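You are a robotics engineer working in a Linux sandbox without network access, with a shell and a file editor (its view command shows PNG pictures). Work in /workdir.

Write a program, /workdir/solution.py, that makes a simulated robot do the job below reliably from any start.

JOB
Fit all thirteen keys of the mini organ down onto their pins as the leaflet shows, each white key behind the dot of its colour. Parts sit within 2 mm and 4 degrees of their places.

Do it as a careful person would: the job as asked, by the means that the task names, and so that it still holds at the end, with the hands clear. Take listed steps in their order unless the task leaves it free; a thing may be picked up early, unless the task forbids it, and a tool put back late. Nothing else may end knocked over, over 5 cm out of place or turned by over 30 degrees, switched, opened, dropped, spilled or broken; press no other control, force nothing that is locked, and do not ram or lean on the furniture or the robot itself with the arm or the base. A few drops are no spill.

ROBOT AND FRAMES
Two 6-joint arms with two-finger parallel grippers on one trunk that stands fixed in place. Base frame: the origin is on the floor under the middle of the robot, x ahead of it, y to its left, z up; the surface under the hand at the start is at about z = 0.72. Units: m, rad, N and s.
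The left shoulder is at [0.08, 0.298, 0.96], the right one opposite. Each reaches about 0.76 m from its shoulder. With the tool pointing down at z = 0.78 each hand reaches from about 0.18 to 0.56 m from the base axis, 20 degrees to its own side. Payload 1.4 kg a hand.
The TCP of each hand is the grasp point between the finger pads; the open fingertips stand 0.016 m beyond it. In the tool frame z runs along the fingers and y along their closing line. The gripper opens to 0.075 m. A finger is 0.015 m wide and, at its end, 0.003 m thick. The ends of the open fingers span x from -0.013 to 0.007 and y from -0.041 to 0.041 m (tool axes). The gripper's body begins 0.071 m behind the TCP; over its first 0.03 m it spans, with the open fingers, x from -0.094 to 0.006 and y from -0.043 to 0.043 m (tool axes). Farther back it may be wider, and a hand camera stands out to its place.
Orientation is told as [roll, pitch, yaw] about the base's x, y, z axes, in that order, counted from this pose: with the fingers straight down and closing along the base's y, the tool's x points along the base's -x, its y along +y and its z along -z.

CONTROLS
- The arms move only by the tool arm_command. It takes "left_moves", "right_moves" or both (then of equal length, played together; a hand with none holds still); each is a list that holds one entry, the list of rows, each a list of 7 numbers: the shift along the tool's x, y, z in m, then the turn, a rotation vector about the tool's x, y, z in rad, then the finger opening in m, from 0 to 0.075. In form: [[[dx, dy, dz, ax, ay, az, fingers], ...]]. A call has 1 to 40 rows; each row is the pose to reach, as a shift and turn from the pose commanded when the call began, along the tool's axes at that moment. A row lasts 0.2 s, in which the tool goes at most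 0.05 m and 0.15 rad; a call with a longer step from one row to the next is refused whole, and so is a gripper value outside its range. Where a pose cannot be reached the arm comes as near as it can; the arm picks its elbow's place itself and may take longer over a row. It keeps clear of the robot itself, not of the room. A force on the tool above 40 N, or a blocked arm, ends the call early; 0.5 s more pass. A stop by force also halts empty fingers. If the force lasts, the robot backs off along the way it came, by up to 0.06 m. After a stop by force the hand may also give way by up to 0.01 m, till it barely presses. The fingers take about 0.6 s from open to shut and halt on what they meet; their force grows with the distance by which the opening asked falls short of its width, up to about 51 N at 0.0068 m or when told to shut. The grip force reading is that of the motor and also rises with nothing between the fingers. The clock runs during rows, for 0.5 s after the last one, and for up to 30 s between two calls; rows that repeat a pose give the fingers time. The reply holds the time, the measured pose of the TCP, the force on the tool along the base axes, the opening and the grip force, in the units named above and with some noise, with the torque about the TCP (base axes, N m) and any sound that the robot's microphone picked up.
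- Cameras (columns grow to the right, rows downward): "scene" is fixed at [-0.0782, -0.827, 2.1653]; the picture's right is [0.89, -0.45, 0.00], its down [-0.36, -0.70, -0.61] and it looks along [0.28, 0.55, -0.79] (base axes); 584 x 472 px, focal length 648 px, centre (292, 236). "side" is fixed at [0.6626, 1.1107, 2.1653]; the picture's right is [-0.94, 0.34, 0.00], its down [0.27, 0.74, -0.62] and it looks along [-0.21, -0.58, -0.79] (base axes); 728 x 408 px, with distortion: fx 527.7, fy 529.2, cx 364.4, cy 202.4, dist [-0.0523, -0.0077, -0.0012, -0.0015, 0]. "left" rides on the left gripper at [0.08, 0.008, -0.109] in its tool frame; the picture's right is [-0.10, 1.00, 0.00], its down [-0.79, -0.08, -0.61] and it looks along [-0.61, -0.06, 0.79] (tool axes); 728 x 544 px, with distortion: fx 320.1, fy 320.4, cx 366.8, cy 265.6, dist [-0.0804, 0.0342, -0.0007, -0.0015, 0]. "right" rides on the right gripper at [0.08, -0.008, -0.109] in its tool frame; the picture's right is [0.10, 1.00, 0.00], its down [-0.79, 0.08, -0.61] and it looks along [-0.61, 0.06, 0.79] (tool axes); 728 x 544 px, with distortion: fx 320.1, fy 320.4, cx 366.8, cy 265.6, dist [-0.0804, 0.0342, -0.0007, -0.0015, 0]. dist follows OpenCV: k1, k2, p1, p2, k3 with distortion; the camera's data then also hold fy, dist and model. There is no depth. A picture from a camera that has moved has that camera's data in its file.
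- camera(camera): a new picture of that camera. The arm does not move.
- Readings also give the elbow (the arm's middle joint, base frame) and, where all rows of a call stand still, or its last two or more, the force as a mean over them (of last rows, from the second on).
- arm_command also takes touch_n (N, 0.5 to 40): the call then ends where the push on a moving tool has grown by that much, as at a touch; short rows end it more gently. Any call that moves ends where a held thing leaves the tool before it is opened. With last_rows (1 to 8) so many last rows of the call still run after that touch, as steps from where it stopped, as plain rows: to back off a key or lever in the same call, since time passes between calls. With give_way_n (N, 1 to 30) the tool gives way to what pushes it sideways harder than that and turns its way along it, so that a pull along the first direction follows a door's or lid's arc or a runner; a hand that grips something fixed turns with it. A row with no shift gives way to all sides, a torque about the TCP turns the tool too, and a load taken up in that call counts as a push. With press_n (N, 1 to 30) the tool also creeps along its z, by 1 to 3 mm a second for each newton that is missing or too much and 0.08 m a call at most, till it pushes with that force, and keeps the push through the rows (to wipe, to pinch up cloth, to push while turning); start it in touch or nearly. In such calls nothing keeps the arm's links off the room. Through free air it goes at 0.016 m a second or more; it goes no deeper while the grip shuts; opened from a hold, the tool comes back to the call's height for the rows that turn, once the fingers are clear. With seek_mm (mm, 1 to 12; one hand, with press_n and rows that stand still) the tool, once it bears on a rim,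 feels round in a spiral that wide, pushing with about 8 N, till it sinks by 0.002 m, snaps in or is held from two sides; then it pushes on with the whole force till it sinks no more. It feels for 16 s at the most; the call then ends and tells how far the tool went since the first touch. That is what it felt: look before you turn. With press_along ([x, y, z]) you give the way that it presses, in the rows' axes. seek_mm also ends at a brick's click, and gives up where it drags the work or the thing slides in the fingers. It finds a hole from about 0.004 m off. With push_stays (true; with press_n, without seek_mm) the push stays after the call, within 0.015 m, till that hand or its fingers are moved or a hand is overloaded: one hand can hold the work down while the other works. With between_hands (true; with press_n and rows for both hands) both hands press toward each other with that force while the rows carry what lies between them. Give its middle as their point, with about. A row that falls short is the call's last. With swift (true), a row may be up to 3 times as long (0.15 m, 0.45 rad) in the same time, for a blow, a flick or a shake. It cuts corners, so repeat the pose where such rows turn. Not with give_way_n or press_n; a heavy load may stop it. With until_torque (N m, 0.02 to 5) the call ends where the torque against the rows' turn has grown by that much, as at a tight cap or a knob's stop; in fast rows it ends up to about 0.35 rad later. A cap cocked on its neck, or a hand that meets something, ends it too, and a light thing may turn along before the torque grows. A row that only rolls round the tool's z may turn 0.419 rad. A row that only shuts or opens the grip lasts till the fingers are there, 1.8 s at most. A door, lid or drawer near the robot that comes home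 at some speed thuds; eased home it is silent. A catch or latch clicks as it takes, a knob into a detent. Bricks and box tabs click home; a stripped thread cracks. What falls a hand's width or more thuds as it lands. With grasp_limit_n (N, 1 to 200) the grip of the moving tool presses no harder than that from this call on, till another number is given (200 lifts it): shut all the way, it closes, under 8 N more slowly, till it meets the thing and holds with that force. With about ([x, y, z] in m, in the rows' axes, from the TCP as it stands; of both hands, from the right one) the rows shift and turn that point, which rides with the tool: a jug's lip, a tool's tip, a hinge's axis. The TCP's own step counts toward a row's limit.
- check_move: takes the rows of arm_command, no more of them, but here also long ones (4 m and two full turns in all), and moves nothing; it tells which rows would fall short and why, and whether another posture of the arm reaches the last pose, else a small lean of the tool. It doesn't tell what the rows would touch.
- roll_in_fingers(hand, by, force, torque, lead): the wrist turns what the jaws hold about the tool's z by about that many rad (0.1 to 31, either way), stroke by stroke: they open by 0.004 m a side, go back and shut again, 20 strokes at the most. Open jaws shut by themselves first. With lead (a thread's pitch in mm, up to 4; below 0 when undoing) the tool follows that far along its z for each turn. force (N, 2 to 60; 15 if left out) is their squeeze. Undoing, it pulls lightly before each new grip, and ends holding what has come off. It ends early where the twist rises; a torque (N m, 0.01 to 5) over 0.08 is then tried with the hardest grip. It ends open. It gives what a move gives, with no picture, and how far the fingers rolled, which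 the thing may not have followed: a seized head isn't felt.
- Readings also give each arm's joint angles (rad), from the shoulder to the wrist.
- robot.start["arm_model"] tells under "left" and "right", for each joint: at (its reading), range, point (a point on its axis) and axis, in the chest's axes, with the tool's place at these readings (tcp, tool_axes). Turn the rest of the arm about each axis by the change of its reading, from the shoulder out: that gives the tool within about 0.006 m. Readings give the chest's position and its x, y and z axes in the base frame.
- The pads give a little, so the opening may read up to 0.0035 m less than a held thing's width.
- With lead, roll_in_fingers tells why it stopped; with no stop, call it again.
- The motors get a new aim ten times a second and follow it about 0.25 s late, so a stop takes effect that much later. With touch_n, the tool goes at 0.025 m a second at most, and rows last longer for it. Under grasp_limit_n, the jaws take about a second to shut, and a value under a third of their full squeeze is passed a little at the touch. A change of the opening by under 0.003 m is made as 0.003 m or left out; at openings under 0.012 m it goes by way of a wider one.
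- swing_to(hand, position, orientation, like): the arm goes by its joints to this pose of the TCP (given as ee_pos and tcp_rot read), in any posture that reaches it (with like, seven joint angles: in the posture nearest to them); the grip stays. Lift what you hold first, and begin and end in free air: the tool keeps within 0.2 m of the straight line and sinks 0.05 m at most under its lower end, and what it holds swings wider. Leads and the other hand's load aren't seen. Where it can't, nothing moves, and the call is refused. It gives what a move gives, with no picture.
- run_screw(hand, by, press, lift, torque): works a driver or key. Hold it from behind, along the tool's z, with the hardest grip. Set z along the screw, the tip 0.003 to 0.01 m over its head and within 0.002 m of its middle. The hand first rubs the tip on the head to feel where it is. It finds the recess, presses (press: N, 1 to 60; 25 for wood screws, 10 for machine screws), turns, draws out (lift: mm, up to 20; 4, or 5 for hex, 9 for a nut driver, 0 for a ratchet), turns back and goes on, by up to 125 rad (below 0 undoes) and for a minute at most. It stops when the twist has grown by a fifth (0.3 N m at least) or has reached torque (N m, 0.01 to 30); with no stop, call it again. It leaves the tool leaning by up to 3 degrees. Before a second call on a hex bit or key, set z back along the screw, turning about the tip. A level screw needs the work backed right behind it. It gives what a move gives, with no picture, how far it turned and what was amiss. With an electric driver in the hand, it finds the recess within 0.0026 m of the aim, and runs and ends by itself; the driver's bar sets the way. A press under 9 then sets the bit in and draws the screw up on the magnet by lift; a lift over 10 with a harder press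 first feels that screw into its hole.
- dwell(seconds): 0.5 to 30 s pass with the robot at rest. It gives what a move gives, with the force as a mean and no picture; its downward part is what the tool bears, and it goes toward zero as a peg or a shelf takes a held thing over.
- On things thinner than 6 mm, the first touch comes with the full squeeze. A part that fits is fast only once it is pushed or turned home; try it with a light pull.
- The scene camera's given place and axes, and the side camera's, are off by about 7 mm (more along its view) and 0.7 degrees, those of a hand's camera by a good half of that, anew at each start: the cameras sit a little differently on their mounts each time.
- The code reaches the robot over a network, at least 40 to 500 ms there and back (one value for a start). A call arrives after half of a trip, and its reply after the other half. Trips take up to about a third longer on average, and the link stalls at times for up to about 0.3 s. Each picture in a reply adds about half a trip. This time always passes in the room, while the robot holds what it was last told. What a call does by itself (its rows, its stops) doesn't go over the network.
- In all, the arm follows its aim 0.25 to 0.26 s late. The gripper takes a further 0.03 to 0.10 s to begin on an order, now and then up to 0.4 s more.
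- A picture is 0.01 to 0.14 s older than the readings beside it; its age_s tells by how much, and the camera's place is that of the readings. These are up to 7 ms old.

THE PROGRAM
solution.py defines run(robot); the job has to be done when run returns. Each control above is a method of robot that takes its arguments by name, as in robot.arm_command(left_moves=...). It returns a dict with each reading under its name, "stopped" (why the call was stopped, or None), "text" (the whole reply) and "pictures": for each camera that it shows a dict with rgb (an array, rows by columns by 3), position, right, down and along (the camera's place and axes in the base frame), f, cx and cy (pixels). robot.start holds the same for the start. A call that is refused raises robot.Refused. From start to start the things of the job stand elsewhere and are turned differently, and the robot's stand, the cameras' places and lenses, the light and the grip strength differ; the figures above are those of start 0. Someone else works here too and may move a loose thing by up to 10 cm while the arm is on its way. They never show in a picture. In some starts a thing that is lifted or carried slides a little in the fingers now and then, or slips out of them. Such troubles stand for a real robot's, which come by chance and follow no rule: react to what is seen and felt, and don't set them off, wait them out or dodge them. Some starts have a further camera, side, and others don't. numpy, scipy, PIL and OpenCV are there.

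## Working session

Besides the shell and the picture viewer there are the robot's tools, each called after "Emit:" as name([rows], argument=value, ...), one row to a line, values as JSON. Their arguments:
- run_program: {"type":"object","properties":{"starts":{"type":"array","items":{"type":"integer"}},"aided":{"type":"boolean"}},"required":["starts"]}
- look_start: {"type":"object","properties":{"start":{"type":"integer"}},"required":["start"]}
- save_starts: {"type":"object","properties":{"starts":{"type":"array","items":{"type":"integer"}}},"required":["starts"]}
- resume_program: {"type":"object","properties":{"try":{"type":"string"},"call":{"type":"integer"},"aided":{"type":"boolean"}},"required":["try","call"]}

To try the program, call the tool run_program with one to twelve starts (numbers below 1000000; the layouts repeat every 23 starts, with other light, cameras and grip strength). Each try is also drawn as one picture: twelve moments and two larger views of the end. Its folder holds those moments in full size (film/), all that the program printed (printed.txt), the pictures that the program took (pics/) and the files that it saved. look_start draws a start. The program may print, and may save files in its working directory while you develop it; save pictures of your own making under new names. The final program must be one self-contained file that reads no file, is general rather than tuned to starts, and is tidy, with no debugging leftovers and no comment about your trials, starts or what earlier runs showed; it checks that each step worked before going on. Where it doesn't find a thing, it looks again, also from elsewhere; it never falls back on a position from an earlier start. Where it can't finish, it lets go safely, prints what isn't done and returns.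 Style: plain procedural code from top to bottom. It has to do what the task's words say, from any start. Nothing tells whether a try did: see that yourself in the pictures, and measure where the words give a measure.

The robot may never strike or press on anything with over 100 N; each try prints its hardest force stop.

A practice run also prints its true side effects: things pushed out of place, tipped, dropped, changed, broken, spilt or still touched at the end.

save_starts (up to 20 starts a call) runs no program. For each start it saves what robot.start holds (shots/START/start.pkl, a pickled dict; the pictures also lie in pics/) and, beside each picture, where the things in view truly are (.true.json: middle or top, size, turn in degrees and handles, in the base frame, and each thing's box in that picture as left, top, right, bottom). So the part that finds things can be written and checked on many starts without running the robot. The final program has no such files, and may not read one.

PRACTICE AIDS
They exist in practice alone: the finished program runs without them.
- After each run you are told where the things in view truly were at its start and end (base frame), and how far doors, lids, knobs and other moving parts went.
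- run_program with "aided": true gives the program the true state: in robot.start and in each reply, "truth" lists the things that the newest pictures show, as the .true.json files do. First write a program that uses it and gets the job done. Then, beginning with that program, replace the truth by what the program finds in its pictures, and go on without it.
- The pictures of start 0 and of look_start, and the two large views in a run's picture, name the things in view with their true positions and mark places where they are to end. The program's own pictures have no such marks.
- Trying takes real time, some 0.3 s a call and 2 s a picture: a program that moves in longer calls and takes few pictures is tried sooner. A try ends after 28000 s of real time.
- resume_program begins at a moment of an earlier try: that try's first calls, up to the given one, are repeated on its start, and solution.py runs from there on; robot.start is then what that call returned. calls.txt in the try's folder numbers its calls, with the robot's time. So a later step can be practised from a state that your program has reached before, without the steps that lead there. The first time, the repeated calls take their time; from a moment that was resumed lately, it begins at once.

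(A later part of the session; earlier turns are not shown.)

```bash
cd /workdir && sed -n 961,1400p solution.py
```

```text
            other.update(pose=None, score=0.0)
        key.update(pose=T, score=score)


def note_white_key(view, T, keys):
    """Tell by its dot and its outline which white key lies at this pose."""
    misfits, sightings = dot_misfits(view, T), []
    for key in loose(keys[:len(DOTS)]):
        if misfits[key['index']] < min(0.3, misfits.min() + 0.15):
            result = search(view, key['edges'], levelled(T), LYING / [2, 2, 1, 1, 1, 2], tries=1)
            if result['support'] > 0.7 and result['count'] > 55:
                sightings.append((result['support'] - misfits[key['index']], key, result['pose']))
    if sightings:
        quality, key, T = max(sightings, key=lambda sighting: sighting[0])
        note_sighting(keys, key, view, T, quality)


def spot_white_keys(view, frame, keys):
    edges = WHITE_KEYS[1]['edges']
    head, to_head = edges[edges[:, 0] < -19 * MM], shift(-45 * MM)
    poses = open_desk(view, frame, np.arange(0, 360, 12) * DEG)
    for T in peaks(poses, rate(view, placed_edges(head[::3], inverse(to_head)), poses, 3.5 * MM), 0.015, 24):
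        result = search(view, head, T @ inverse(to_head), LYING, tries=1)
        if result['support'] > 0.6:
            note_white_key(view, result['pose'], keys)


def sharps_at(keys, T):
    return [key for key in loose(keys) if key['sharp'] and key['pose'] is not None
            and np.linalg.norm(key['pose'][:3, 3] - T[:3, 3]) < 12 * MM]


def spot_sharps(view, frame, keys):
    """Note the sharps that show. Which way round each lies is settled by all its sightings together."""
    edges, poses = SHARP_KEY['edges'], open_desk(view, frame, np.arange(0, 180, 8) * DEG)
    for T in peaks(poses, rate(view, edges[::3], poses, 3 * MM), 0.012, 30):
        T = levelled(search(view, edges, T, LYING * [2, 1, 1, 1, 1, 1], tries=1)['pose'])
        ways = [search(view, edges, way, LYING / [2, 2, 1, 1, 1, 2.5], tries=1) for way in (T, turned_round(T))]
        best = max(ways, key=merit_of)
        if best['support'] > 0.5 and best['count'] > 45 and looks_black(view, best['pose']):
            lead = merit_of(ways[0]) - merit_of(ways[1])
            lead += sum(key['lead'] * key['pose'][:3, 0] @ T[:3, 0] for key in sharps_at(keys, T))
            note_sighting(keys, SHARP_KEY, view, ways[int(lead < 0)]['pose'], best['support'])
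            for key in sharps_at(keys, T):
                agrees = lead * key['pose'][:3, 0] @ T[:3, 0] >= 0
                key.update(pose=key['pose'] if agrees else turned_round(key['pose']), lead=abs(lead))


def shown_at(view, image, points):
    """The values of an image made from this view, at points given in the base frame."""
    pixels = project(view, mapped(inverse(view['pose']), points)).round().astype(int)
    u, v = np.moveaxis(np.clip(pixels, 0, np.array(view['clear'].shape[::-1]) - 1), -1, 0)
    return image[v, u]


def note_bare_desk(view, scene):
    """Learn the desk's colour in this view; vote for the cells that show in it, and against the others."""
    cells = scene['cells'].reshape(-1, 3)
    points = mapped(inverse(view['pose']), cells)
    seen = in_picture(view, points) & (np.linalg.norm(points, axis=1) < 0.45)
    x, y, _ = mapped(inverse(scene['frame']['pose']), cells).T
    mostly_desk = seen & (np.abs(x + 0.06) < 0.18) & (np.abs(y) < 0.32) & (np.maximum(np.abs(x), np.abs(y)) > 0.12)
    view['shades'] = np.log(cv2.GaussianBlur(view['image'], (0, 0), 1.2) + 4) @ SHADES
    if mostly_desk.sum() < 1000:
        view['shades'] -= np.median(view['shades'], axis=(0, 1))
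        return
    view['shades'] -= np.median(shown_at(view, view['shades'], cells[mostly_desk]), axis=0)
    shades = shown_at(view, view['shades'], cells)
    bare = np.all((shades > [-0.11, -0.2, -1.0]) & (shades < [0.2, 0.3, 0.6]), axis=1)
    scene['votes'] += (seen * np.where(bare, 1, -0.6)).reshape(scene['votes'].shape)


def nearer_hand(scene, place):
    return min(scene['hands'], key=lambda hand: np.linalg.norm(hand['pivots'][0][:2] - place) + 0.06 * hand['parked'])


def look_down(scene, place, distance):
    """A view of a place on the desk from the nearer hand, or None if that cannot get there."""
    hand = nearer_hand(scene, place)
    goal = viewpoint(hand, [*place, DESK], distance, pitch=0.15)
    view = look_from(hand, goal, opening=0.0)
    if view:
        note_bare_desk(view, scene)
    return view


def spot_upright(scene, view):
    """Note the keys that stand upright on the desk."""
    frame, keys = scene['frame'], scene['keys']
    if view and loose(keys[:len(DOTS)]):
        spot_white_keys(view, frame, keys)
    if view and loose(keys[len(DOTS):]):
        spot_sharps(view, frame, keys)


def confirm_heading(scene, key):
    """Look at a sharp from more sides for as long as it is in doubt which way round it lies."""
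    for x, y, distance in NEARBY_LOOKS[::-1]:
        if key['sharp'] and key['pose'] is not None and key['lead'] < CLEAR_LEAD:
            spot_upright(scene, look_down(scene, key['pose'][:2, 3] + [x, y], distance))


def around_frame(scene, looks):
    middle = scene['frame']['pose'][:2, 3]
    return [(middle + [x, side * y], distance) for side in (-1, 1) for x, y, distance in looks]


def survey(scene):
    """Find the keys, and map the desk around them."""
    x, y = scene['frame']['pose'][:2, 3]
    xs, ys = np.arange(x - 0.3, x + 0.2, CELL), np.arange(y - 0.45, y + 0.45, CELL)
    scene['cells'] = desk_poses(xs, ys, [0.0])[:, :3, 3].reshape(len(xs), len(ys), 3)
    scene['votes'] = np.zeros((len(xs), len(ys)))
    for place, distance in around_frame(scene, SURVEY_LOOKS):
        spot_upright(scene, look_down(scene, place, distance))
    for place, distance in around_frame(scene, FURTHER_LOOKS[:4]):
        if any(key['pose'] is None for key in scene['keys']):
            spot_upright(scene, look_down(scene, place, distance))
    for key in scene['keys']:
        confirm_heading(scene, key)
    # The floor can pass for desk, so nothing nearer than the nearest key counts as desk.
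    front = min([x - 0.1] + [spine(key, key['pose'])[:, 0].min() for key in scene['keys'] if key['pose'] is not None])
    scene['votes'][xs < front - 0.01] = -np.inf


# ---------------------------------------------------------------- finding what has moved or fallen

def cell_index(scene, points):
    index = ((points - scene['cells'][0, 0, :2]) / CELL).round().astype(int)
    return tuple(np.moveaxis(np.clip(index, 0, np.array(scene['votes'].shape) - 1), -1, 0))


def relief(scene, key):
    """How high the other things stand over each cell of the desk."""
    heights = np.zeros(scene['votes'].shape)
    for place, corners in solids_but(scene, key) + [(scene['frame']['pose'], box(-103, 103, -109, 109, 23))]:
        inside = mapped(inverse(place), scene['cells'])[..., :2]
        covered = np.all((inside > corners[0, :2] - CELL / 2) & (inside < corners[1, :2] + CELL / 2), axis=2)
        heights[covered] = np.maximum(heights[covered], place[2, 3] + corners[1, 2] - DESK)
    return heights


def resting_poses(scene, key, place):
    """Poses around a place in which the key would rest on the desk or across what stands there."""
    steps = np.arange(-0.11, 0.11, 4.5 * MM)
    poses = desk_poses(place[0] + steps, place[1] + steps, np.arange(0, 360, 9) * DEG)
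    under = cv2.dilate(relief(scene, key), np.ones((3, 3)))[cell_index(scene, spine(key, poses, 12))]
    slopes = np.arange(-6, 7) * 0.07
    along = np.linspace(-0.5, 0.5, 12) * key['length']
    heights = np.array([(under - slope * along).max(1) for slope in slopes])
    poses[:, 2, 3] += heights.min(0)
    tilts = np.array([turn([0, -np.arctan(slope), 0]) for slope in slopes])
    poses[:, :3, :3] = poses[:, :3, :3] @ tilts[heights.argmin(0)]
    return poses


def is_possible(scene, key, T):
    """Whether the key, at this pose, would be over the desk and outside all other things."""
    core = mapped(T, [(x, (low[1] + high[1]) / 2, z) for low, high in key['boxes']
                      for x in np.linspace(low[0] + 6 * MM, high[0] - 6 * MM, 6) for z in (5 * MM, high[2] - 5 * MM)])
    inside, margin = core[:, 2] < DESK, np.array([2, 2, 0]) * MM
    for place, corners in solids_but(scene, key) + [(scene['frame']['pose'], box(-103, 103, -109, 109, 14))]:
        local = mapped(inverse(place), core)
        inside |= np.all((local > corners[0] - margin) & (local < corners[1] + margin), axis=1)
    return inside.sum() < 2


def slate_in(scene, view):
    """Mask of the pixels that have the dark grey of a sharp, leaving out the frame's panel and the known sharps."""
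    slate = np.uint8(np.all(view['shades'] < [-0.04, -0.09, 0.2], axis=2))
    for thing in [scene['frame'], *scene['keys'][len(DOTS):]]:
        if thing['pose'] is not None:
            low, high = thing['boxes'][-1]
            top = [(x, y, high[2]) for x in (low[0], high[0]) for y in (low[1], high[1])]
            corners = project(view, mapped(inverse(view['pose']) @ thing['pose'], top)).astype(np.int32)
            cv2.fillConvexPoly(slate, cv2.convexHull(corners), 0)
    return slate


def judged(views, key, result, solids):
    """The fit, with less support for a sharp the less of it shows dark grey."""
    if not key['sharp']:
        return result
    faces = np.c_[key['all_edges'][:, :3] - 4 * MM * key['all_edges'][:, 6:9], key['all_edges'][:, 3:]]
    points = mapped(result['pose'], faces[:, :3])
    slate = [shown_at(view, view['slate'], points[visible(view, faces, result['pose'], solids)]) for view in views]
    return {**result, 'support': result['support'] * 1.7 * np.mean(np.concatenate([[0], *slate]))}


def spot_fallen(scene, key, view, poses):
    """The likeliest ways for the key to lie, on any of its faces, near any of these poses."""
    poses, solids = poses[in_picture(view, mapped(inverse(view['pose']), poses[:, :3, 3]))], solids_but(scene, key)
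    if key['sharp']:
        middles = [(poses @ shift(x, 0, z))[:, :3, 3] for z in (12 * MM, 30 * MM) for x in (-25 * MM, 0, 25 * MM)]
        view['slate'] = slate_in(scene, view)
        poses = poses[shown_at(view, view['slate'], middles).sum(0) > 2]
    edges = key['all_edges'].copy()
    edges[~edges[:, 12:].any(1), 12:] = SLATE if key['sharp'] else WHITE
    rolls = [rolled_over(key, quarters) for quarters in range(4)]
    shapes = [placed_edges(edges, roll) for roll in rolls]
    scores = [rate(view, shape[shape[:, 11] > 0.5][::2], poses, 3.5 * MM) for shape in shapes[:2]]
    best = []
    for T in peaks(poses, np.max(scores, axis=0), 0.018, 12, arm=0.05):
        fits = []
        for roll, shape in zip(rolls, shapes):
            for way in (T, turned_round(T)):
                result = search(view, shape, way, TUMBLED, solids, tries=1)
                if is_possible(scene, key, result['pose'] @ roll):
                    fits.append(judged([view], key, {**result, 'pose': result['pose'] @ roll}, solids))
        best += sorted(fits, key=merit_of)[-2:]
    return [result['pose'] for result in sorted(best, key=merit_of)[-10:]]


def fit_views(views, edges, T, solids):
    """Like fit, for several views together."""
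    for leeway, reaches in ((TUMBLED / 2, (7, 4, 3)), (TUMBLED / 4, (4, 3, 2)),
                            (spread(1.5, 1.5, 1.5, 1, 0.7, 0.7), (3, 2, 2))):
        fits = [fit(view, edges, T, leeway, solids, reaches=reaches) for view in views]
        firmness = [result['support'] ** 2 * result['firmness'] for result in fits]
        pull = sum(weight @ untwist(inverse(T) @ result['pose']) for weight, result in zip(firmness, fits))
        T = T @ twist(np.linalg.solve(sum(firmness) + np.diag(1 / TUMBLED ** 2), pull))
    count = sum(result['count'] for result in fits)
    return dict(pose=T, count=count, support=sum(map(merit_of, fits)) / max(count, 1))


def twins(key, T):
    """The eight poses in which the key would take up much the same room."""
    middle = shift(z=key['height'] / 2)
    return [T @ middle @ pose(turn([0, 0, yaw]) @ turn([roll, 0, 0]), [0, 0, 0]) @ inverse(middle)
            for yaw in (0, np.pi) for roll in np.arange(4) * np.pi / 2]


def best_in_views(scene, key, views, guesses):
    """The pose of the key that all the views bear out best, starting from these guesses; None if none is good."""
    solids = solids_but(scene, key)
    fits = [judged(views, key, fit_views(views, key['all_edges'], T, solids), solids) for T in guesses]
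    fits = [result for result in fits
            if result['support'] > 0.59 and result['count'] > 90 and is_possible(scene, key, result['pose'])]
    return max(fits, key=lambda result: merit_of(result) * result['support'], default=dict(pose=None))['pose']


def note_attitude(scene, key, T):
    """Take the key to be at this pose: on its pins, upright on the desk, or fallen with some face uppermost."""
    key.update(pose=T, score=3.0, lead=CLEAR_LEAD)
    offset = mapped(inverse(scene['frame']['pose'] @ key['seat']) @ T, key['pins']) - key['pins']
    if np.all(np.abs(offset) < np.array([5, 4, 9]) * MM) and tilt_of(T) < 12 * DEG:
        key['seated'] = True
        return
    key.update(min((described(key, quarters) for quarters in range(4)),
                   key=lambda way: tilt_of(way['pose']) + 0.3 * (way['quarters'] > 0)))
    if not is_fallen(key):
        key['pose'] = levelled(key['pose'])


def look_closely(scene, key, place):
    """Look at a place from several sides for a key that may lie there in any attitude."""
    views = list(filter(None, [look_down(scene, place + [x, y], distance) for x, y, distance in NEARBY_LOOKS]))
    poses = resting_poses(scene, key, place)
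    guesses = [T for view in views for T in spot_fallen(scene, key, view, poses)]
    guesses.append(scene['frame']['pose'] @ key['seat'])
    T = best_in_views(scene, key, views, guesses) if views else None
    T = None if T is None else best_in_views(scene, key, views, twins(key, T))
    if T is not None:
        return note_attitude(scene, key, T)
    for view in views:
        spot_upright(scene, view)


def lose_sight(key):
    key.update(described(key, 0), last_pose=key['pose'], pose=None, score=0.0, lead=0.0, barred=(), seated=False)


def find_key(scene, key):
    """Look closely where the key was last, then all over the desk, then closely farther out; tells if it showed."""
    for other in scene['keys']:
        other['score'] *= 0.9
    last = scene['frame']['pose'] @ shift(-0.12) if key['last_pose'] is None else key['last_pose']
    if key['last_pose'] is not None:
        look_closely(scene, key, last[:2, 3])
    for place, distance in around_frame(scene, SURVEY_LOOKS + FURTHER_LOOKS):
        if key['pose'] is None:
            spot_upright(scene, look_down(scene, place, distance))
    for offset in ((-0.05, 0), (0, 0.13), (0, -0.13), (0.08, 0)):
        if key['pose'] is None:
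            look_closely(scene, key, last[:2, 3] + offset)
    confirm_heading(scene, key)
    return key['pose'] is not None


def organ_edges(scene):
    """The edges of the frame and of the keys that are in it."""
    seated = [placed_edges(key['edges_in_frame'], key['seat']) for key in scene['keys'] if key['seated']]
    return np.vstack([scene['frame']['edges'], *seated])


def note_frame(scene, T):
    scene['frame'].update(pose=T, lost=False)
    for key in scene['keys']:
        if key['seated']:
            key['pose'] = T @ key['seat']


def find_frame(scene):
    """Look for the frame from higher up, around where it was."""
    old = scene['frame']['pose']
    steps, edges = np.arange(-0.12, 0.12, 0.005), organ_edges(scene)
    poses = desk_poses(old[0, 3] + steps, old[1, 3] + steps[::2], yaw_of(old) + np.arange(-30, 31, 6) * DEG)
    for x, y, distance in NEARBY_LOOKS:
        hand = next((hand for hand in scene['hands'] if not hand['parked']), scene['hands'][0])
        view = look_from(hand, viewpoint(hand, mapped(old, [x - 0.05, y, 0.02]), distance))
        if view is None:
            continue
        solids = [(key['pose'], corners) for key in scene['keys'] if key['seated'] for corners in key['boxes']]
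        result = spot_frame(view, edges[unhidden(view, mapped(old, edges[:, :3]), solids)], poses)
        if result:
            return note_frame(scene, result['pose'])
    raise Trouble('the key frame is nowhere to be seen')


# ---------------------------------------------------------------- choosing a hand, a grip and a place

PAD_WIDTH = 14 * MM
# A hand gains reach by leaning outward and by taking the key nearer to its end; it keeps off the
# shelf by leaning inward. All of that is awkward, as is a straight elbow. The measure is rad of lean.
LEANS = np.arange(-0.4, 0.71, 0.05)
GRIP_COSTS = (0, 0.25, 0.35, 0.2, 0.3)
CROWDED_COST = 0.12
MISSED_COST = 0.3
AMPLE_GAP = 15
STRAIN_COST = 0.6
EASY_ENOUGH = 0.6
MEETING_PLACE = [0.38, 0.0, 0.86]


def crowded_places(scene, key, T):
    """Places along a key, at this pose, where something else is in the way of a finger, and how near that is in mm."""
    places, points = [], []
    for x in np.arange(-0.5, 0.5, 0.02) * key['length']:
        right, left, top = section(key, x)
        for gap in range(3, AMPLE_GAP, 3):
            places += [(x, gap)] * 2
            points += [(x, y, top - key['grip_depth']) for y in (right - gap * MM, left + gap * MM)]
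    taken = np.zeros(len(points), bool)
    for place, corners in solids_but(scene, key):
        inside = mapped(inverse(place) @ T, points)
        taken |= np.all((inside > corners[0]) & (inside < corners[1]), axis=1)
    return [place for place, is_taken in zip(places, taken) if is_taken]


def pad_middle(grip):
    return mapped(grip, [-PAD_WIDTH / 2, 0, 0])[0]


def finger_gap(crowded, grip):
    """The room for the fingers beside the key at this grip, in mm."""
    middle = pad_middle(grip)
    return min((gap for x, gap in crowded if abs(x - middle) < 11 * MM), default=AMPLE_GAP)


def is_backwards(grip):
    return bool(grip[0, 0] > 0)


def grip_at(key, x, lean, backwards):
    """Pose of the fingertips, in the key's frame, that holds it by the top of its sides."""
    right, left, top = section(key, x)
    depth = key['grip_depth'] - PAD_WIDTH * np.sin(max(-lean, 0))
    return tool_pose([x, (right + left) / 2, top - depth], -lean, np.pi * backwards)


def grips_for(key, backwards):
    """The grips to choose from, with their costs; easiest first."""
    grips = []
    for lean in LEANS:
        choices = len(key['grips']) if key['crowded'] else 2 if lean > 0.1 else 1
        for x, extra in zip(key['grips'][:choices], GRIP_COSTS):
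            grip = grip_at(key, 2 * key['balance'] - x if backwards else x, lean, backwards)
            grips.append((abs(lean) + extra + CROWDED_COST * (AMPLE_GAP - finger_gap(key['crowded'], grip)), grip))
    return sorted(grips, key=lambda grip: grip[0])


def easiest_grip(hand, key, poses, backwards=False):
    """How awkward it is at best for the hand to hold the key at, and over, all these poses, and that grip."""
    best = np.inf, None
    for cost, grip in grips_for(key, backwards):
        worst = 0
        for goal in (shift(z=height) @ T @ grip for height in (0, 0.05) for T in poses):
            if cost + worst < best[0]:
                worst = max(worst, STRAIN_COST * strain(hand, goal))
        if cost + worst < best[0]:
            best = cost + worst, grip
    return best[0] + MISSED_COST * max(key['missed'].count((hand['name'], backwards)) - 1, 0), best[1]


def rough_cost(hand, these, those, backwards=False):
    """An estimate of that for many pairs of poses, from the least and the most lean that each allows."""
    least, most = -np.inf, np.inf
    for poses in (these, those):
        arm, heading = poses[..., :2, 3] - hand['pivots'][0][:2], poses[..., :2, 0] * (-1 if backwards else 1)
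        distance = np.linalg.norm(arm, axis=-1)
        facing = (heading * arm).sum(-1) / distance
        outward = np.minimum((distance - 0.46) / (0.25 * np.maximum(facing, 0.01)), 5)
        least = np.maximum(least, np.where((facing > -0.25) & (distance > 0.17), outward, 5))
        most = np.minimum(most, np.interp(poses[..., 0, 3] - 0.09 * heading[..., 0], [0.18, 0.2, 0.25], [-0.2, 0, 0.9]))
    return np.maximum(np.maximum(least, -most), 0) + 3 * np.maximum(least - most, 0)


def meeting_pose(hand, backwards):
    """Where a hand holds out a key for the other. Each leans to its own side, so the key gains a quarter turn."""
    return pose(turn([-hand['side'] * 45 * DEG, 0, 0]) @ turn([0, 0, np.pi * backwards]), MEETING_PLACE)


def quarters_when_passed(key, hand, backwards):
    return (key['quarters'] + hand['side'] * (1 if backwards else -1)) % 4


def goals_for(scene, key):
    """Ways to go on with a key: a hand, whether it takes the key backwards, and the pose to bring it to."""
    if key['quarters'] == 0:
        return [(hand, False, scene['frame']['pose'] @ key['seat']) for hand in scene['hands']]
    return [(hand, backwards, meeting_pose(hand, backwards)) for hand in scene['hands'] for backwards in (False, True)
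            if quarters_when_passed(key, hand, backwards) != 2]


def easiest_way(scene, key, T):
    """The cost, the hand and the grip with which the key would best go on from this pose."""
    ways = [(hand, *easiest_grip(hand, key, [T, goal], backwards)) for hand, backwards, goal in goals_for(scene, key)]
    hand, cost, grip = min(ways, key=lambda way: way[1])
    return cost, hand, grip


def mark_vacated(scene, key):
    near = distances(scene['cells'][..., :2], spine(key, key['pose'])) < 22 * MM
    scene['votes'][near & np.isfinite(scene['votes'])] = 2


def free_spots(scene, key):
    """Poses on bare desk at which the key can be laid, and how awkward it would be to go on from each."""
    cells, frame = scene['cells'], scene['frame']
    free = scene['votes'] > 0
```

```bash
cd /workdir && sed -n 1401,1826p solution.py
```

```text
    for place, corners in solids_but(scene, key) + [(frame['pose'], box(-110, 110, -112, 112, 0))]:
        inside = mapped(inverse(place), cells)[..., :2]
        free &= ~np.all((inside > corners[0, :2] - CELL / 2) & (inside < corners[1, :2] + CELL / 2), axis=2)
    room = cv2.distanceTransform(np.pad(free, 1).astype(np.uint8), cv2.DIST_L2, 5)[1:-1, 1:-1] * CELL
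    spots = desk_poses(cells[::3, 0, 0], cells[0, ::3, 1], np.arange(0, 360, 12) * DEG)
    room = room[cell_index(scene, spine(key, spots, 12))].min(1)
    if key['sharp'] and key['quarters'] % 2:
        room = room - 8 * MM
    spots, room = spots[room > 21 * MM], room[room > 21 * MM]
    onward = np.min([rough_cost(hand, spots, goal, backwards) for hand, backwards, goal in goals_for(scene, key)], 0)
    way = np.linalg.norm(spots[:, :3, 3] - key['pose'][:3, 3], axis=1)
    return spots, onward + 12 * np.maximum(36 * MM - room, 0) + 0.3 * way


def way_out(scene, key, grip):
    """A pose close by to which a hemmed-in key can slide and where the fingers fit beside it, if there is one."""
    right, left, top = section(key, grip[0, 3])
    sideways = (0, -20, 20) if top < 1.2 * (left - right) else (0,)
    slides = sorted(((x, y) for x in (0, -20, 20, -45, 45) for y in sideways), key=np.linalg.norm)[1:]
    for x, y in slides:
        path = [key['pose'] @ shift(share * x * MM, share * y * MM) for share in (0.5, 1)]
        crowded = crowded_places(scene, key, path[-1])
        on_desk_top = np.mean(scene['votes'][cell_index(scene, spine(key, path[-1]))] > 0) > 0.6
        if on_desk_top and all(is_possible(scene, key, T) for T in path) and any(
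                finger_gap(crowded, grip_at(key, place, 0, False)) > 9 for place in key['grips']):
            return path[-1]
    return None


def plan_move(scene, key):
    """The hand and the grip for a key, and a spot to lay it at first if it had better not go straight to its goal."""
    mark_vacated(scene, key)
    key['crowded'] = [*crowded_places(scene, key, key['pose']), *((x, 3) for x in key['barred'])]
    cost, *direct = easiest_way(scene, key, key['pose'])
    if cost > EASY_ENOUGH:
        spots, onward = free_spots(scene, key)
        ways = [(hand, backwards) for hand in scene['hands'] for backwards in (False, True)
                if easiest_grip(hand, key, [key['pose']], backwards)[0] < cost - 0.1]
        costs = np.array([onward + 0.5 * rough_cost(hand, spots, key['pose'], backwards) for hand, backwards in ways])
        for _ in range(40):
            if costs.min(initial=np.inf) >= cost + 0.4:
                break
            way, index = np.unravel_index(costs.argmin(), costs.shape)
            (hand, backwards), spot = ways[way], spots[index]
            there, grip = easiest_grip(hand, key, [key['pose'], spot], backwards)
            if there < cost - 0.1 and easiest_way(scene, key, spot)[0] < cost - 0.1:
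                return hand, grip, spot
            costs[way, np.abs((spots - spot)[:, :2] @ np.diag([0.1, 0, 0, 1])).max((1, 2)) < 0.025] = np.inf
    if cost == np.inf:
        lose_sight(key)
        raise Trouble(f'no hand can take the {key["name"]} to its seat')
    return *direct, None


# ---------------------------------------------------------------- handling keys

CARRY_HEIGHT = 0.08
SLID = spread(2.5, 0.4, 1.2, 0.8, 2, 0.4)
SLID_FAR = spread(7, 0.5, 3, 1.2, 9, 0.5)
NUDGED = spread(0.8, 0.3, 0.8, 0.3, 1.2, 0.3)
ASKEW = spread(0, 0, 1, 2, 1.5, 0)
# Aims beside a key's seat, tried in turn. Most are a little forward, since the back panel is close.
AIMS = np.array([(-0.7, 0), (-0.7, 0), (-1.7, 0), (0.4, 0), (-0.7, -0.9), (-0.7, 0.9)]) * MM


def settle(hand, goal, tolerance, tries=7):
    """Repeat a move until the arm is there, to so many mm along the goal's axes; tells whether nothing held it up."""
    held_up = 0
    for attempt in range(tries):
        move(hand, goal, step=3 * MM)
        miss = turn([0, 0, -tool_angles(goal)[2]]) @ (tip_pose(hand)[:3, 3] - goal[:3, 3])
        held_up = held_up + 1 if miss[2] > 3.3 * MM else 0
        if held_up > 2 or miss[2] > 8 * MM or np.all(np.abs(miss) < np.array(tolerance) * MM * 1.1 ** attempt):
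            break
    return not held_up


def is_holding(hand):
    return hand['key'] is not None and hand['gap'] > 6 * MM


def resight(scene, hand, key, closely):
    """Make sure that the key still lies where it was seen, and measure its pose from here.

    From close by its dot is not checked, since the hand shades it."""
    leeway = spread(2, 2, 1, 0.2, 0.2, 1.5) if closely else spread(5, 5, 2, 0.4, 0.4, 4)
    view, edges, fallen = look(hand), key['edges'], is_fallen(key)
    if fallen:
        edges, leeway = placed_edges(key['all_edges'], rolled_over(key, key['quarters'])), leeway * 0.6 + ASKEW
    result = search(view, edges, key['pose'], leeway, solids_but(scene, key))
    if fallen:
        found = result['support'] > 0.4
    elif key['sharp']:
        found = result['support'] > (0.42 if looks_black(view, result['pose']) else 0.52)
    else:
        misfits = dot_misfits(view, result['pose'])
        found = result['support'] > 0.7 and (closely or not misfits[key['index']] > 0.15 + 2 * misfits.min())
    if not found or result['count'] < 25:
        lose_sight(key)
        raise Trouble(f'the {key["name"]} is not where it was')
    key['pose'] = result['pose']


def watch_held(hand, view, edges, grip, closely=False):
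    """How the key sits in the fingers, as the picture shows it. Unless watched closely, it may have slid far."""
    tip = view['pose'] @ hand['tip']
    expected = tip @ inverse(grip)
    result = search(view, edges, expected, NUDGED if closely else SLID, tries=1 if closely else 4)
    if not closely:
        slid = search(view, edges, expected, SLID_FAR, tries=16)
        if merit_of(slid) > 1.15 * merit_of(result) + 2:
            result = slid
    return inverse(result['pose']) @ tip


def watch_frame(scene, view):
    """Measure where the frame is as this camera sees it."""
    frame = scene['frame']
    leeway = spread(2, 2.5, 1.5, 0.3, 0.3, 0.4)
    result = search(view, organ_edges(scene), frame['pose'], leeway, solids_but(scene, frame), tries=2)
    if result['support'] < 0.5:
        frame['lost'] = True
        raise Trouble('the key frame is not where it was')
    note_frame(scene, result['pose'])


def peering(hand, goal):
    """The pose, leaning inward as far as it takes for the camera to see past the shelf."""
    roll, pitch, yaw = tool_angles(goal)
    for lean in np.arange(pitch, 0.5, 0.05):
        leaning = tool_pose(goal[:3, 3], lean, yaw, roll)
        q = joints_for(hand, leaning)
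        if q is None:
            break
        goal = leaning
        if mapped(chain_pose(hand, q)[0], hand['mount'][:3, 3])[0] > SHELF_FRONT + 14 * MM:
            break
    return goal


def width_at(key, grip):
    right, left, _ = section(key, grip[0, 3])
    return left - right


def close_on(hand, key, grip):
    """Shut the fingers on a key, if they have got round it; gives the grip that they have on it."""
    taken, width = inverse(key['pose']) @ tip_pose(hand), width_at(key, grip)
    if taken[2, 3] > grip[2, 3] + 2.5 * MM:
        key['barred'] += (pad_middle(grip),)
        raise Trouble(f'the fingers do not get down beside the {key["name"]}')
    set_fingers(hand, 0.0)
    if not -3.5 * MM < hand['gap'] - width < 2 * MM:
        set_fingers(hand, width + 12 * MM)
        return None
    return shift(taken[0, 3] - grip[0, 3], 0, taken[2, 3] - grip[2, 3]) @ grip


def pick(scene, hand, key, grip):
    """Look at the key from ever nearer, take it and lift it. Until it is taken, this way counts as a miss."""
    def over(height):
        return within_reach(hand, key['pose'] @ shift(z=height) @ grip)

    key['missed'] += ((hand['name'], is_backwards(grip)),)
    room = 6 if finger_gap(key['crowded'], grip) < AMPLE_GAP else 10 if key['sharp'] else 14
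    travel(hand, peering(hand, over(0.05)), opening=width_at(key, grip) + room * MM)
    resight(scene, hand, key, closely=False)
    move(hand, peering(hand, over(key['grip_depth'] + 12 * MM)), step=0.01)
    resight(scene, hand, key, closely=True)
    if settle(hand, over(key['grip_depth'] + 3 * MM), (3, 1.8, 3)):
        settle(hand, over(0), (3, 2.5, 1.2))
    grip = close_on(hand, key, grip)
    if grip is None:
        lose_sight(key)
        raise Trouble(f'the fingers missed the {key["name"]}')
    hand.update(key=key, grip=grip)
    key.update(barred=(), missed=())
    raise_to(hand, CARRY_HEIGHT + key['pose'][2, 3] - DESK)


def slide(hand, key, grip, spot):
    """Press lightly on top of a key with the shut fingers, and draw it over the desk."""
    start, end = (T @ shift(z=key['grip_depth']) @ grip for T in (key['pose'], spot))
    travel(hand, within_reach(hand, shift(z=25 * MM) @ start), opening=0.0)
    settle(hand, within_reach(hand, shift(z=5 * MM) @ start), (3, 2, 3))
    move(hand, *(within_reach(hand, shift(z=-5 * MM) @ T) for T in (start, end)), step=3 * MM, touching=True)
    key['pose'] = spot
    lose_sight(key)


def hand_over(giver):
    """Pass the held key to the other hand, which takes it by its other two faces, toward its other end."""
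    key, taker, backwards = giver['key'], giver['partner'], is_backwards(giver['grip'])
    travel(giver, meeting_pose(giver, backwards) @ giver['grip'], CARRY_HEIGHT + 0.04)
    giver['grip'] = watch_held(giver, look(giver), key['edges'], giver['grip'])
    key['pose'] = tip_pose(giver) @ inverse(giver['grip'])
    turned = described(key, quarters_when_passed(key, giver, backwards))
    lean = np.clip(-tool_angles(giver['grip'])[1], 0, 0.4)
    grip = grip_at(turned, giver['grip'][0, 3] - np.copysign(45 * MM, pad_middle(giver['grip'])), lean, backwards)
    taker['parked'] = False
    move(taker, turned['pose'] @ shift(z=0.09) @ grip, opening=width_at(turned, grip) + 20 * MM)
    for height, leeway in ((0.04, spread(4, 4, 4, 2, 2, 2)), (0.02, spread(1.5, 1.5, 1.5, 1, 1, 1))):
        move(taker, turned['pose'] @ shift(z=height) @ grip, step=0.01)
        edges = placed_edges(key['all_edges'], rolled_over(key, turned['quarters']))
        result = search(look(taker), edges, turned['pose'], leeway)
        turned['pose'] = result['pose']
    settle(taker, turned['pose'] @ grip, (3, 1.5, 1.5))
    grip = close_on(taker, turned, grip)
    if grip is None:
        raise Trouble(f'the {taker["name"]} hand missed the {key["name"]}')
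    key.update(turned)
    giver['key'], taker['key'], taker['grip'] = None, key, grip
    set_fingers(giver, giver['gap'] + 20 * MM)
    move(giver, within_reach(giver, tip_pose(giver) @ shift(z=-0.06)), step=0.01)


def let_go(hand, room):
    key, hand['key'] = hand['key'], None
    key['pose'] = tip_pose(hand) @ inverse(hand['grip'])
    set_fingers(hand, hand['gap'] + room)


def lay_down(hand, spot):
    key = hand['key']
    travel(hand, shift(z=0.04) @ spot @ hand['grip'], CARRY_HEIGHT)
    hand['grip'] = watch_held(hand, look(hand), key['edges'], hand['grip'])
    move(hand, shift(z=8 * MM) @ spot @ hand['grip'], step=8 * MM)
    move(hand, shift(z=-4 * MM) @ spot @ hand['grip'], step=2 * MM, touching=True)
    let_go(hand, 11 * MM)
    key['pose'] = levelled(key['pose'])
    raise_to(hand, 0.06)


def lower_at(scene, hand, aim):
    """Lower the held key by small steps, steering by the camera; tells whether both pins got well inside it."""
    key, frame = hand['key'], scene['frame']
    seat = key['seat'] @ key['seeming']
    # A sharp is first held over the fronts of the white keys, against which it shows well.
    forward = (22 - 30 * tool_angles(hand['grip'])[1]) * MM if key['sharp'] else 0
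    travel(hand, within_reach(hand, frame['pose'] @ shift(-forward, 0, 40 * MM) @ seat @ hand['grip']), CARRY_HEIGHT)
    view = look(hand)
    grip = hand['grip'] = watch_held(hand, view, key['edges_in_frame'], hand['grip'])
    asked, stalls = 40 * MM, 0
    for _ in range(14):
        if not is_holding(hand):
            raise Trouble(f'the {key["name"]} slipped out')
        key['pose'] = view['pose'] @ hand['tip'] @ inverse(grip)
        watch_frame(scene, view)
        offset = inverse(frame['pose'] @ seat) @ key['pose']
        holes = mapped(offset, key['pins']) - key['pins']
        height, aside = holes[:, 2].max(), np.abs(holes[:, :2] - aim).max()
        stalls = stalls + 1 if asked < 24 * MM and height > asked + 3.5 * MM else 0
        if height < 9.5 * MM or (stalls > 1 and height < 12.5 * MM):
            return True
        if stalls > (0 if height > 14 * MM and aside > 2 * MM else 1 if height > 13.5 * MM else 2):
            break
        if height > 30 * MM or (height > 22.5 * MM and aside > 1.4 * MM):
            heights = [max(height, 26 * MM), 26 * MM]
        else:
            heights = [height + 0.5 * MM, height - 7 * MM]
        asked = heights[-1]
        place = aim if height > 13 * MM else holes[:, :2].mean(0)
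        goals = [within_reach(hand, frame['pose'] @ shift(*place, z) @ seat @ grip) for z in heights]
        move(hand, *goals, step=(4 if height > 30 * MM else 1.7) * MM, touching=asked < 24 * MM)
        view = look(hand)
        if not key['sharp']:
            grip = watch_held(hand, view, key['edges'], grip, closely=True)
    move(hand, within_reach(hand, shift(z=20 * MM) @ tip_pose(hand)), step=5 * MM, touching=True)
    return False


def set_on_pins(scene, hand):
    key = hand['key']
    if not any(lower_at(scene, hand, aim) for aim in AIMS):
        if key['sharp']:
            hand['grip'] = turned_round(np.eye(4)) @ hand['grip']
        raise Trouble(f'the {key["name"]} does not go onto its pins')
    let_go(hand, 6.5 * MM)
    key['seated'] = True
    move(hand, within_reach(hand, shift(z=key['grip_depth'] + 8 * MM) @ tip_pose(hand)), step=6 * MM)


def pressing_pose(hand, frame, key):
    """Where the fingertips touch a seated key, in the frame: as near to the middle of its pins as they reach."""
    for x in key['pins'][:, 0].mean() - np.arange(0, 0.05, 0.01):
        for lean in LEANS[LEANS > 0.09]:
            touch = key['seat'] @ shift(z=key['grip_depth']) @ grip_at(key, x, lean, False)
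            if all(strain(hand, shift(z=z) @ frame['pose'] @ touch) < 0.2 for z in (-0.012, 0.018)):
                return touch
    return touch


def press_home(scene, hand, key):
    """Press on the key with the shut fingers; where they come to rest tells whether it is down."""
    frame = scene['frame']
    touch = pressing_pose(hand, frame, key)
    travel(hand, within_reach(hand, shift(z=20 * MM) @ frame['pose'] @ touch), height=0.055, opening=0.0)
    settle(hand, within_reach(hand, shift(z=7 * MM) @ frame['pose'] @ touch), (4, 2, 4), tries=3)
    for push in (6 * MM, 12 * MM, 20 * MM):
        move(hand, within_reach(hand, shift(z=-push) @ frame['pose'] @ touch), step=2 * MM, touching=True)
        key['pose'] = frame['pose'] @ key['seat']
        watch_frame(scene, look(hand))
        rest = (inverse(frame['pose']) @ tip_pose(hand))[:3, 3] - touch[:3, 3]
        if rest[2] < 1.3 * MM:
            break
    raise_to(hand, 0.075)
    if not -2.5 * MM < rest[2] < 1.3 * MM:
        lose_sight(key)
        raise Trouble(f'the {key["name"]} is not down on its pins')
    key['home'] = True


def put_aside(scene, hand):
    """Lay the held key on the nearest bare spot that this grip can reach."""
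    key = hand['key']
    spots, costs = free_spots(scene, key)
    costs += rough_cost(hand, spots, spots, is_backwards(hand['grip']))
    for spot in spots[np.argsort(costs)[:3000:5]]:
        if all(reachable(hand, shift(z=height) @ spot @ hand['grip']) for height in (0, 0.04)):
            return lay_down(hand, spot)
    raise Trouble(f'there is no room to lay down the {key["name"]}')


def free_hands(scene):
    """After a failed step, get the hands up and empty."""
    for hand in scene['hands']:
        if hand['key'] is not None:
            hand['key']['pose'] = tip_pose(hand) @ inverse(hand['grip'])
            if not is_holding(hand):
                lose_sight(hand['key'])
                hand['key'] = None
        elif hand['opening'] == 0 and hand['gap'] > 6 * MM:
            set_fingers(hand, min(hand['gap'] + 12 * MM, 0.075))
        raise_to(hand, 0.075)
    for hand in scene['hands']:
        if scene['frame']['lost'] and not hand['parked']:
            find_frame(scene)
        if hand['key'] is not None:
            put_aside(scene, hand)


def bring_on(scene, key):
    """Take the key one stage further: to a handier spot, onto another of its faces, or onto its pins and home."""
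    if key['seated']:
        return press_home(scene, nearer_hand(scene, key['pose'][:2, 3]), key)
    hand, grip, spot = plan_move(scene, key)
    freer = way_out(scene, key, grip) if finger_gap(key['crowded'], grip) < 9 else None
    if freer is not None:
        return slide(hand, key, grip, freer)
    pick(scene, hand, key, grip)
    if spot is not None:
        lay_down(hand, spot)
    elif key['quarters']:
        hand_over(hand)
        put_aside(scene, hand['partner'])
    else:
        set_on_pins(scene, hand)
        press_home(scene, hand, key)


def fit_key(scene, key):
    """Bring one key to its seat, going back as far as it takes whenever a step fails."""
    for hand in scene['hands']:
        hand['berth'] = SHELF_BERTH
    for _ in range(16):
        try:
            free_hands(scene)
            if key['pose'] is None and not find_key(scene, key):
                break
            bring_on(scene, key)
        except Trouble as trouble:
            print(f'Going back a step: {trouble}.')
        if key['home']:
            return
    raise Trouble(f'the {key["name"]} is ' + ('nowhere to be seen' if key['pose'] is None else 'not in its place'))


# ---------------------------------------------------------------- the job

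def make_scene(robot):
    left, right = make_hand(robot, 'left'), make_hand(robot, 'right')
    left['partner'], right['partner'] = right, left
    keys = [white_key(index) for index in range(len(DOTS))] + [sharp_key() for _ in SHARP_PLACES]
    return dict(hands=[left, right], frame=key_frame(), keys=keys)


def prepare(scene):
    for hand in scene['hands']:
        calibrate(hand, scene['frame'])
    survey(scene)


def fit_all(scene):
    """The white keys from the left, then the sharps from the left."""
    whites, sharps = scene['keys'][:len(DOTS)], scene['keys'][len(DOTS):]
    for key in loose(whites):
        fit_key(scene, key)
    for place in SHARP_PLACES[5 - len(loose(sharps)):]:
        key = max(loose(sharps), key=lambda key: -np.inf if key['pose'] is None else key['pose'][1, 3])
        key['seat'] = shift(8.5 * MM, place * MM, FELT_TOP * MM)
        fit_key(scene, key)


def withdraw(scene):
    """Lay down whatever is still held and take both hands away."""
    for _ in range(4):
        try:
            free_hands(scene)
            for hand in scene['hands']:
                park(hand)
            return
        except Trouble as trouble:
            print(f'While withdrawing: {trouble}.')
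            scene['frame']['lost'] = False


def run(robot):
    scene = make_scene(robot)
    try:
        prepare(scene)
        fit_all(scene)
    except Trouble as trouble:
        print(f'Giving up: {trouble}.')
    withdraw(scene)
    left_over = [key['name'] for key in scene['keys'] if not key['home']]
    print('Not fitted: ' + ', '.join(left_over) + '.' if left_over else 'All thirteen keys are down on their pins.')
```

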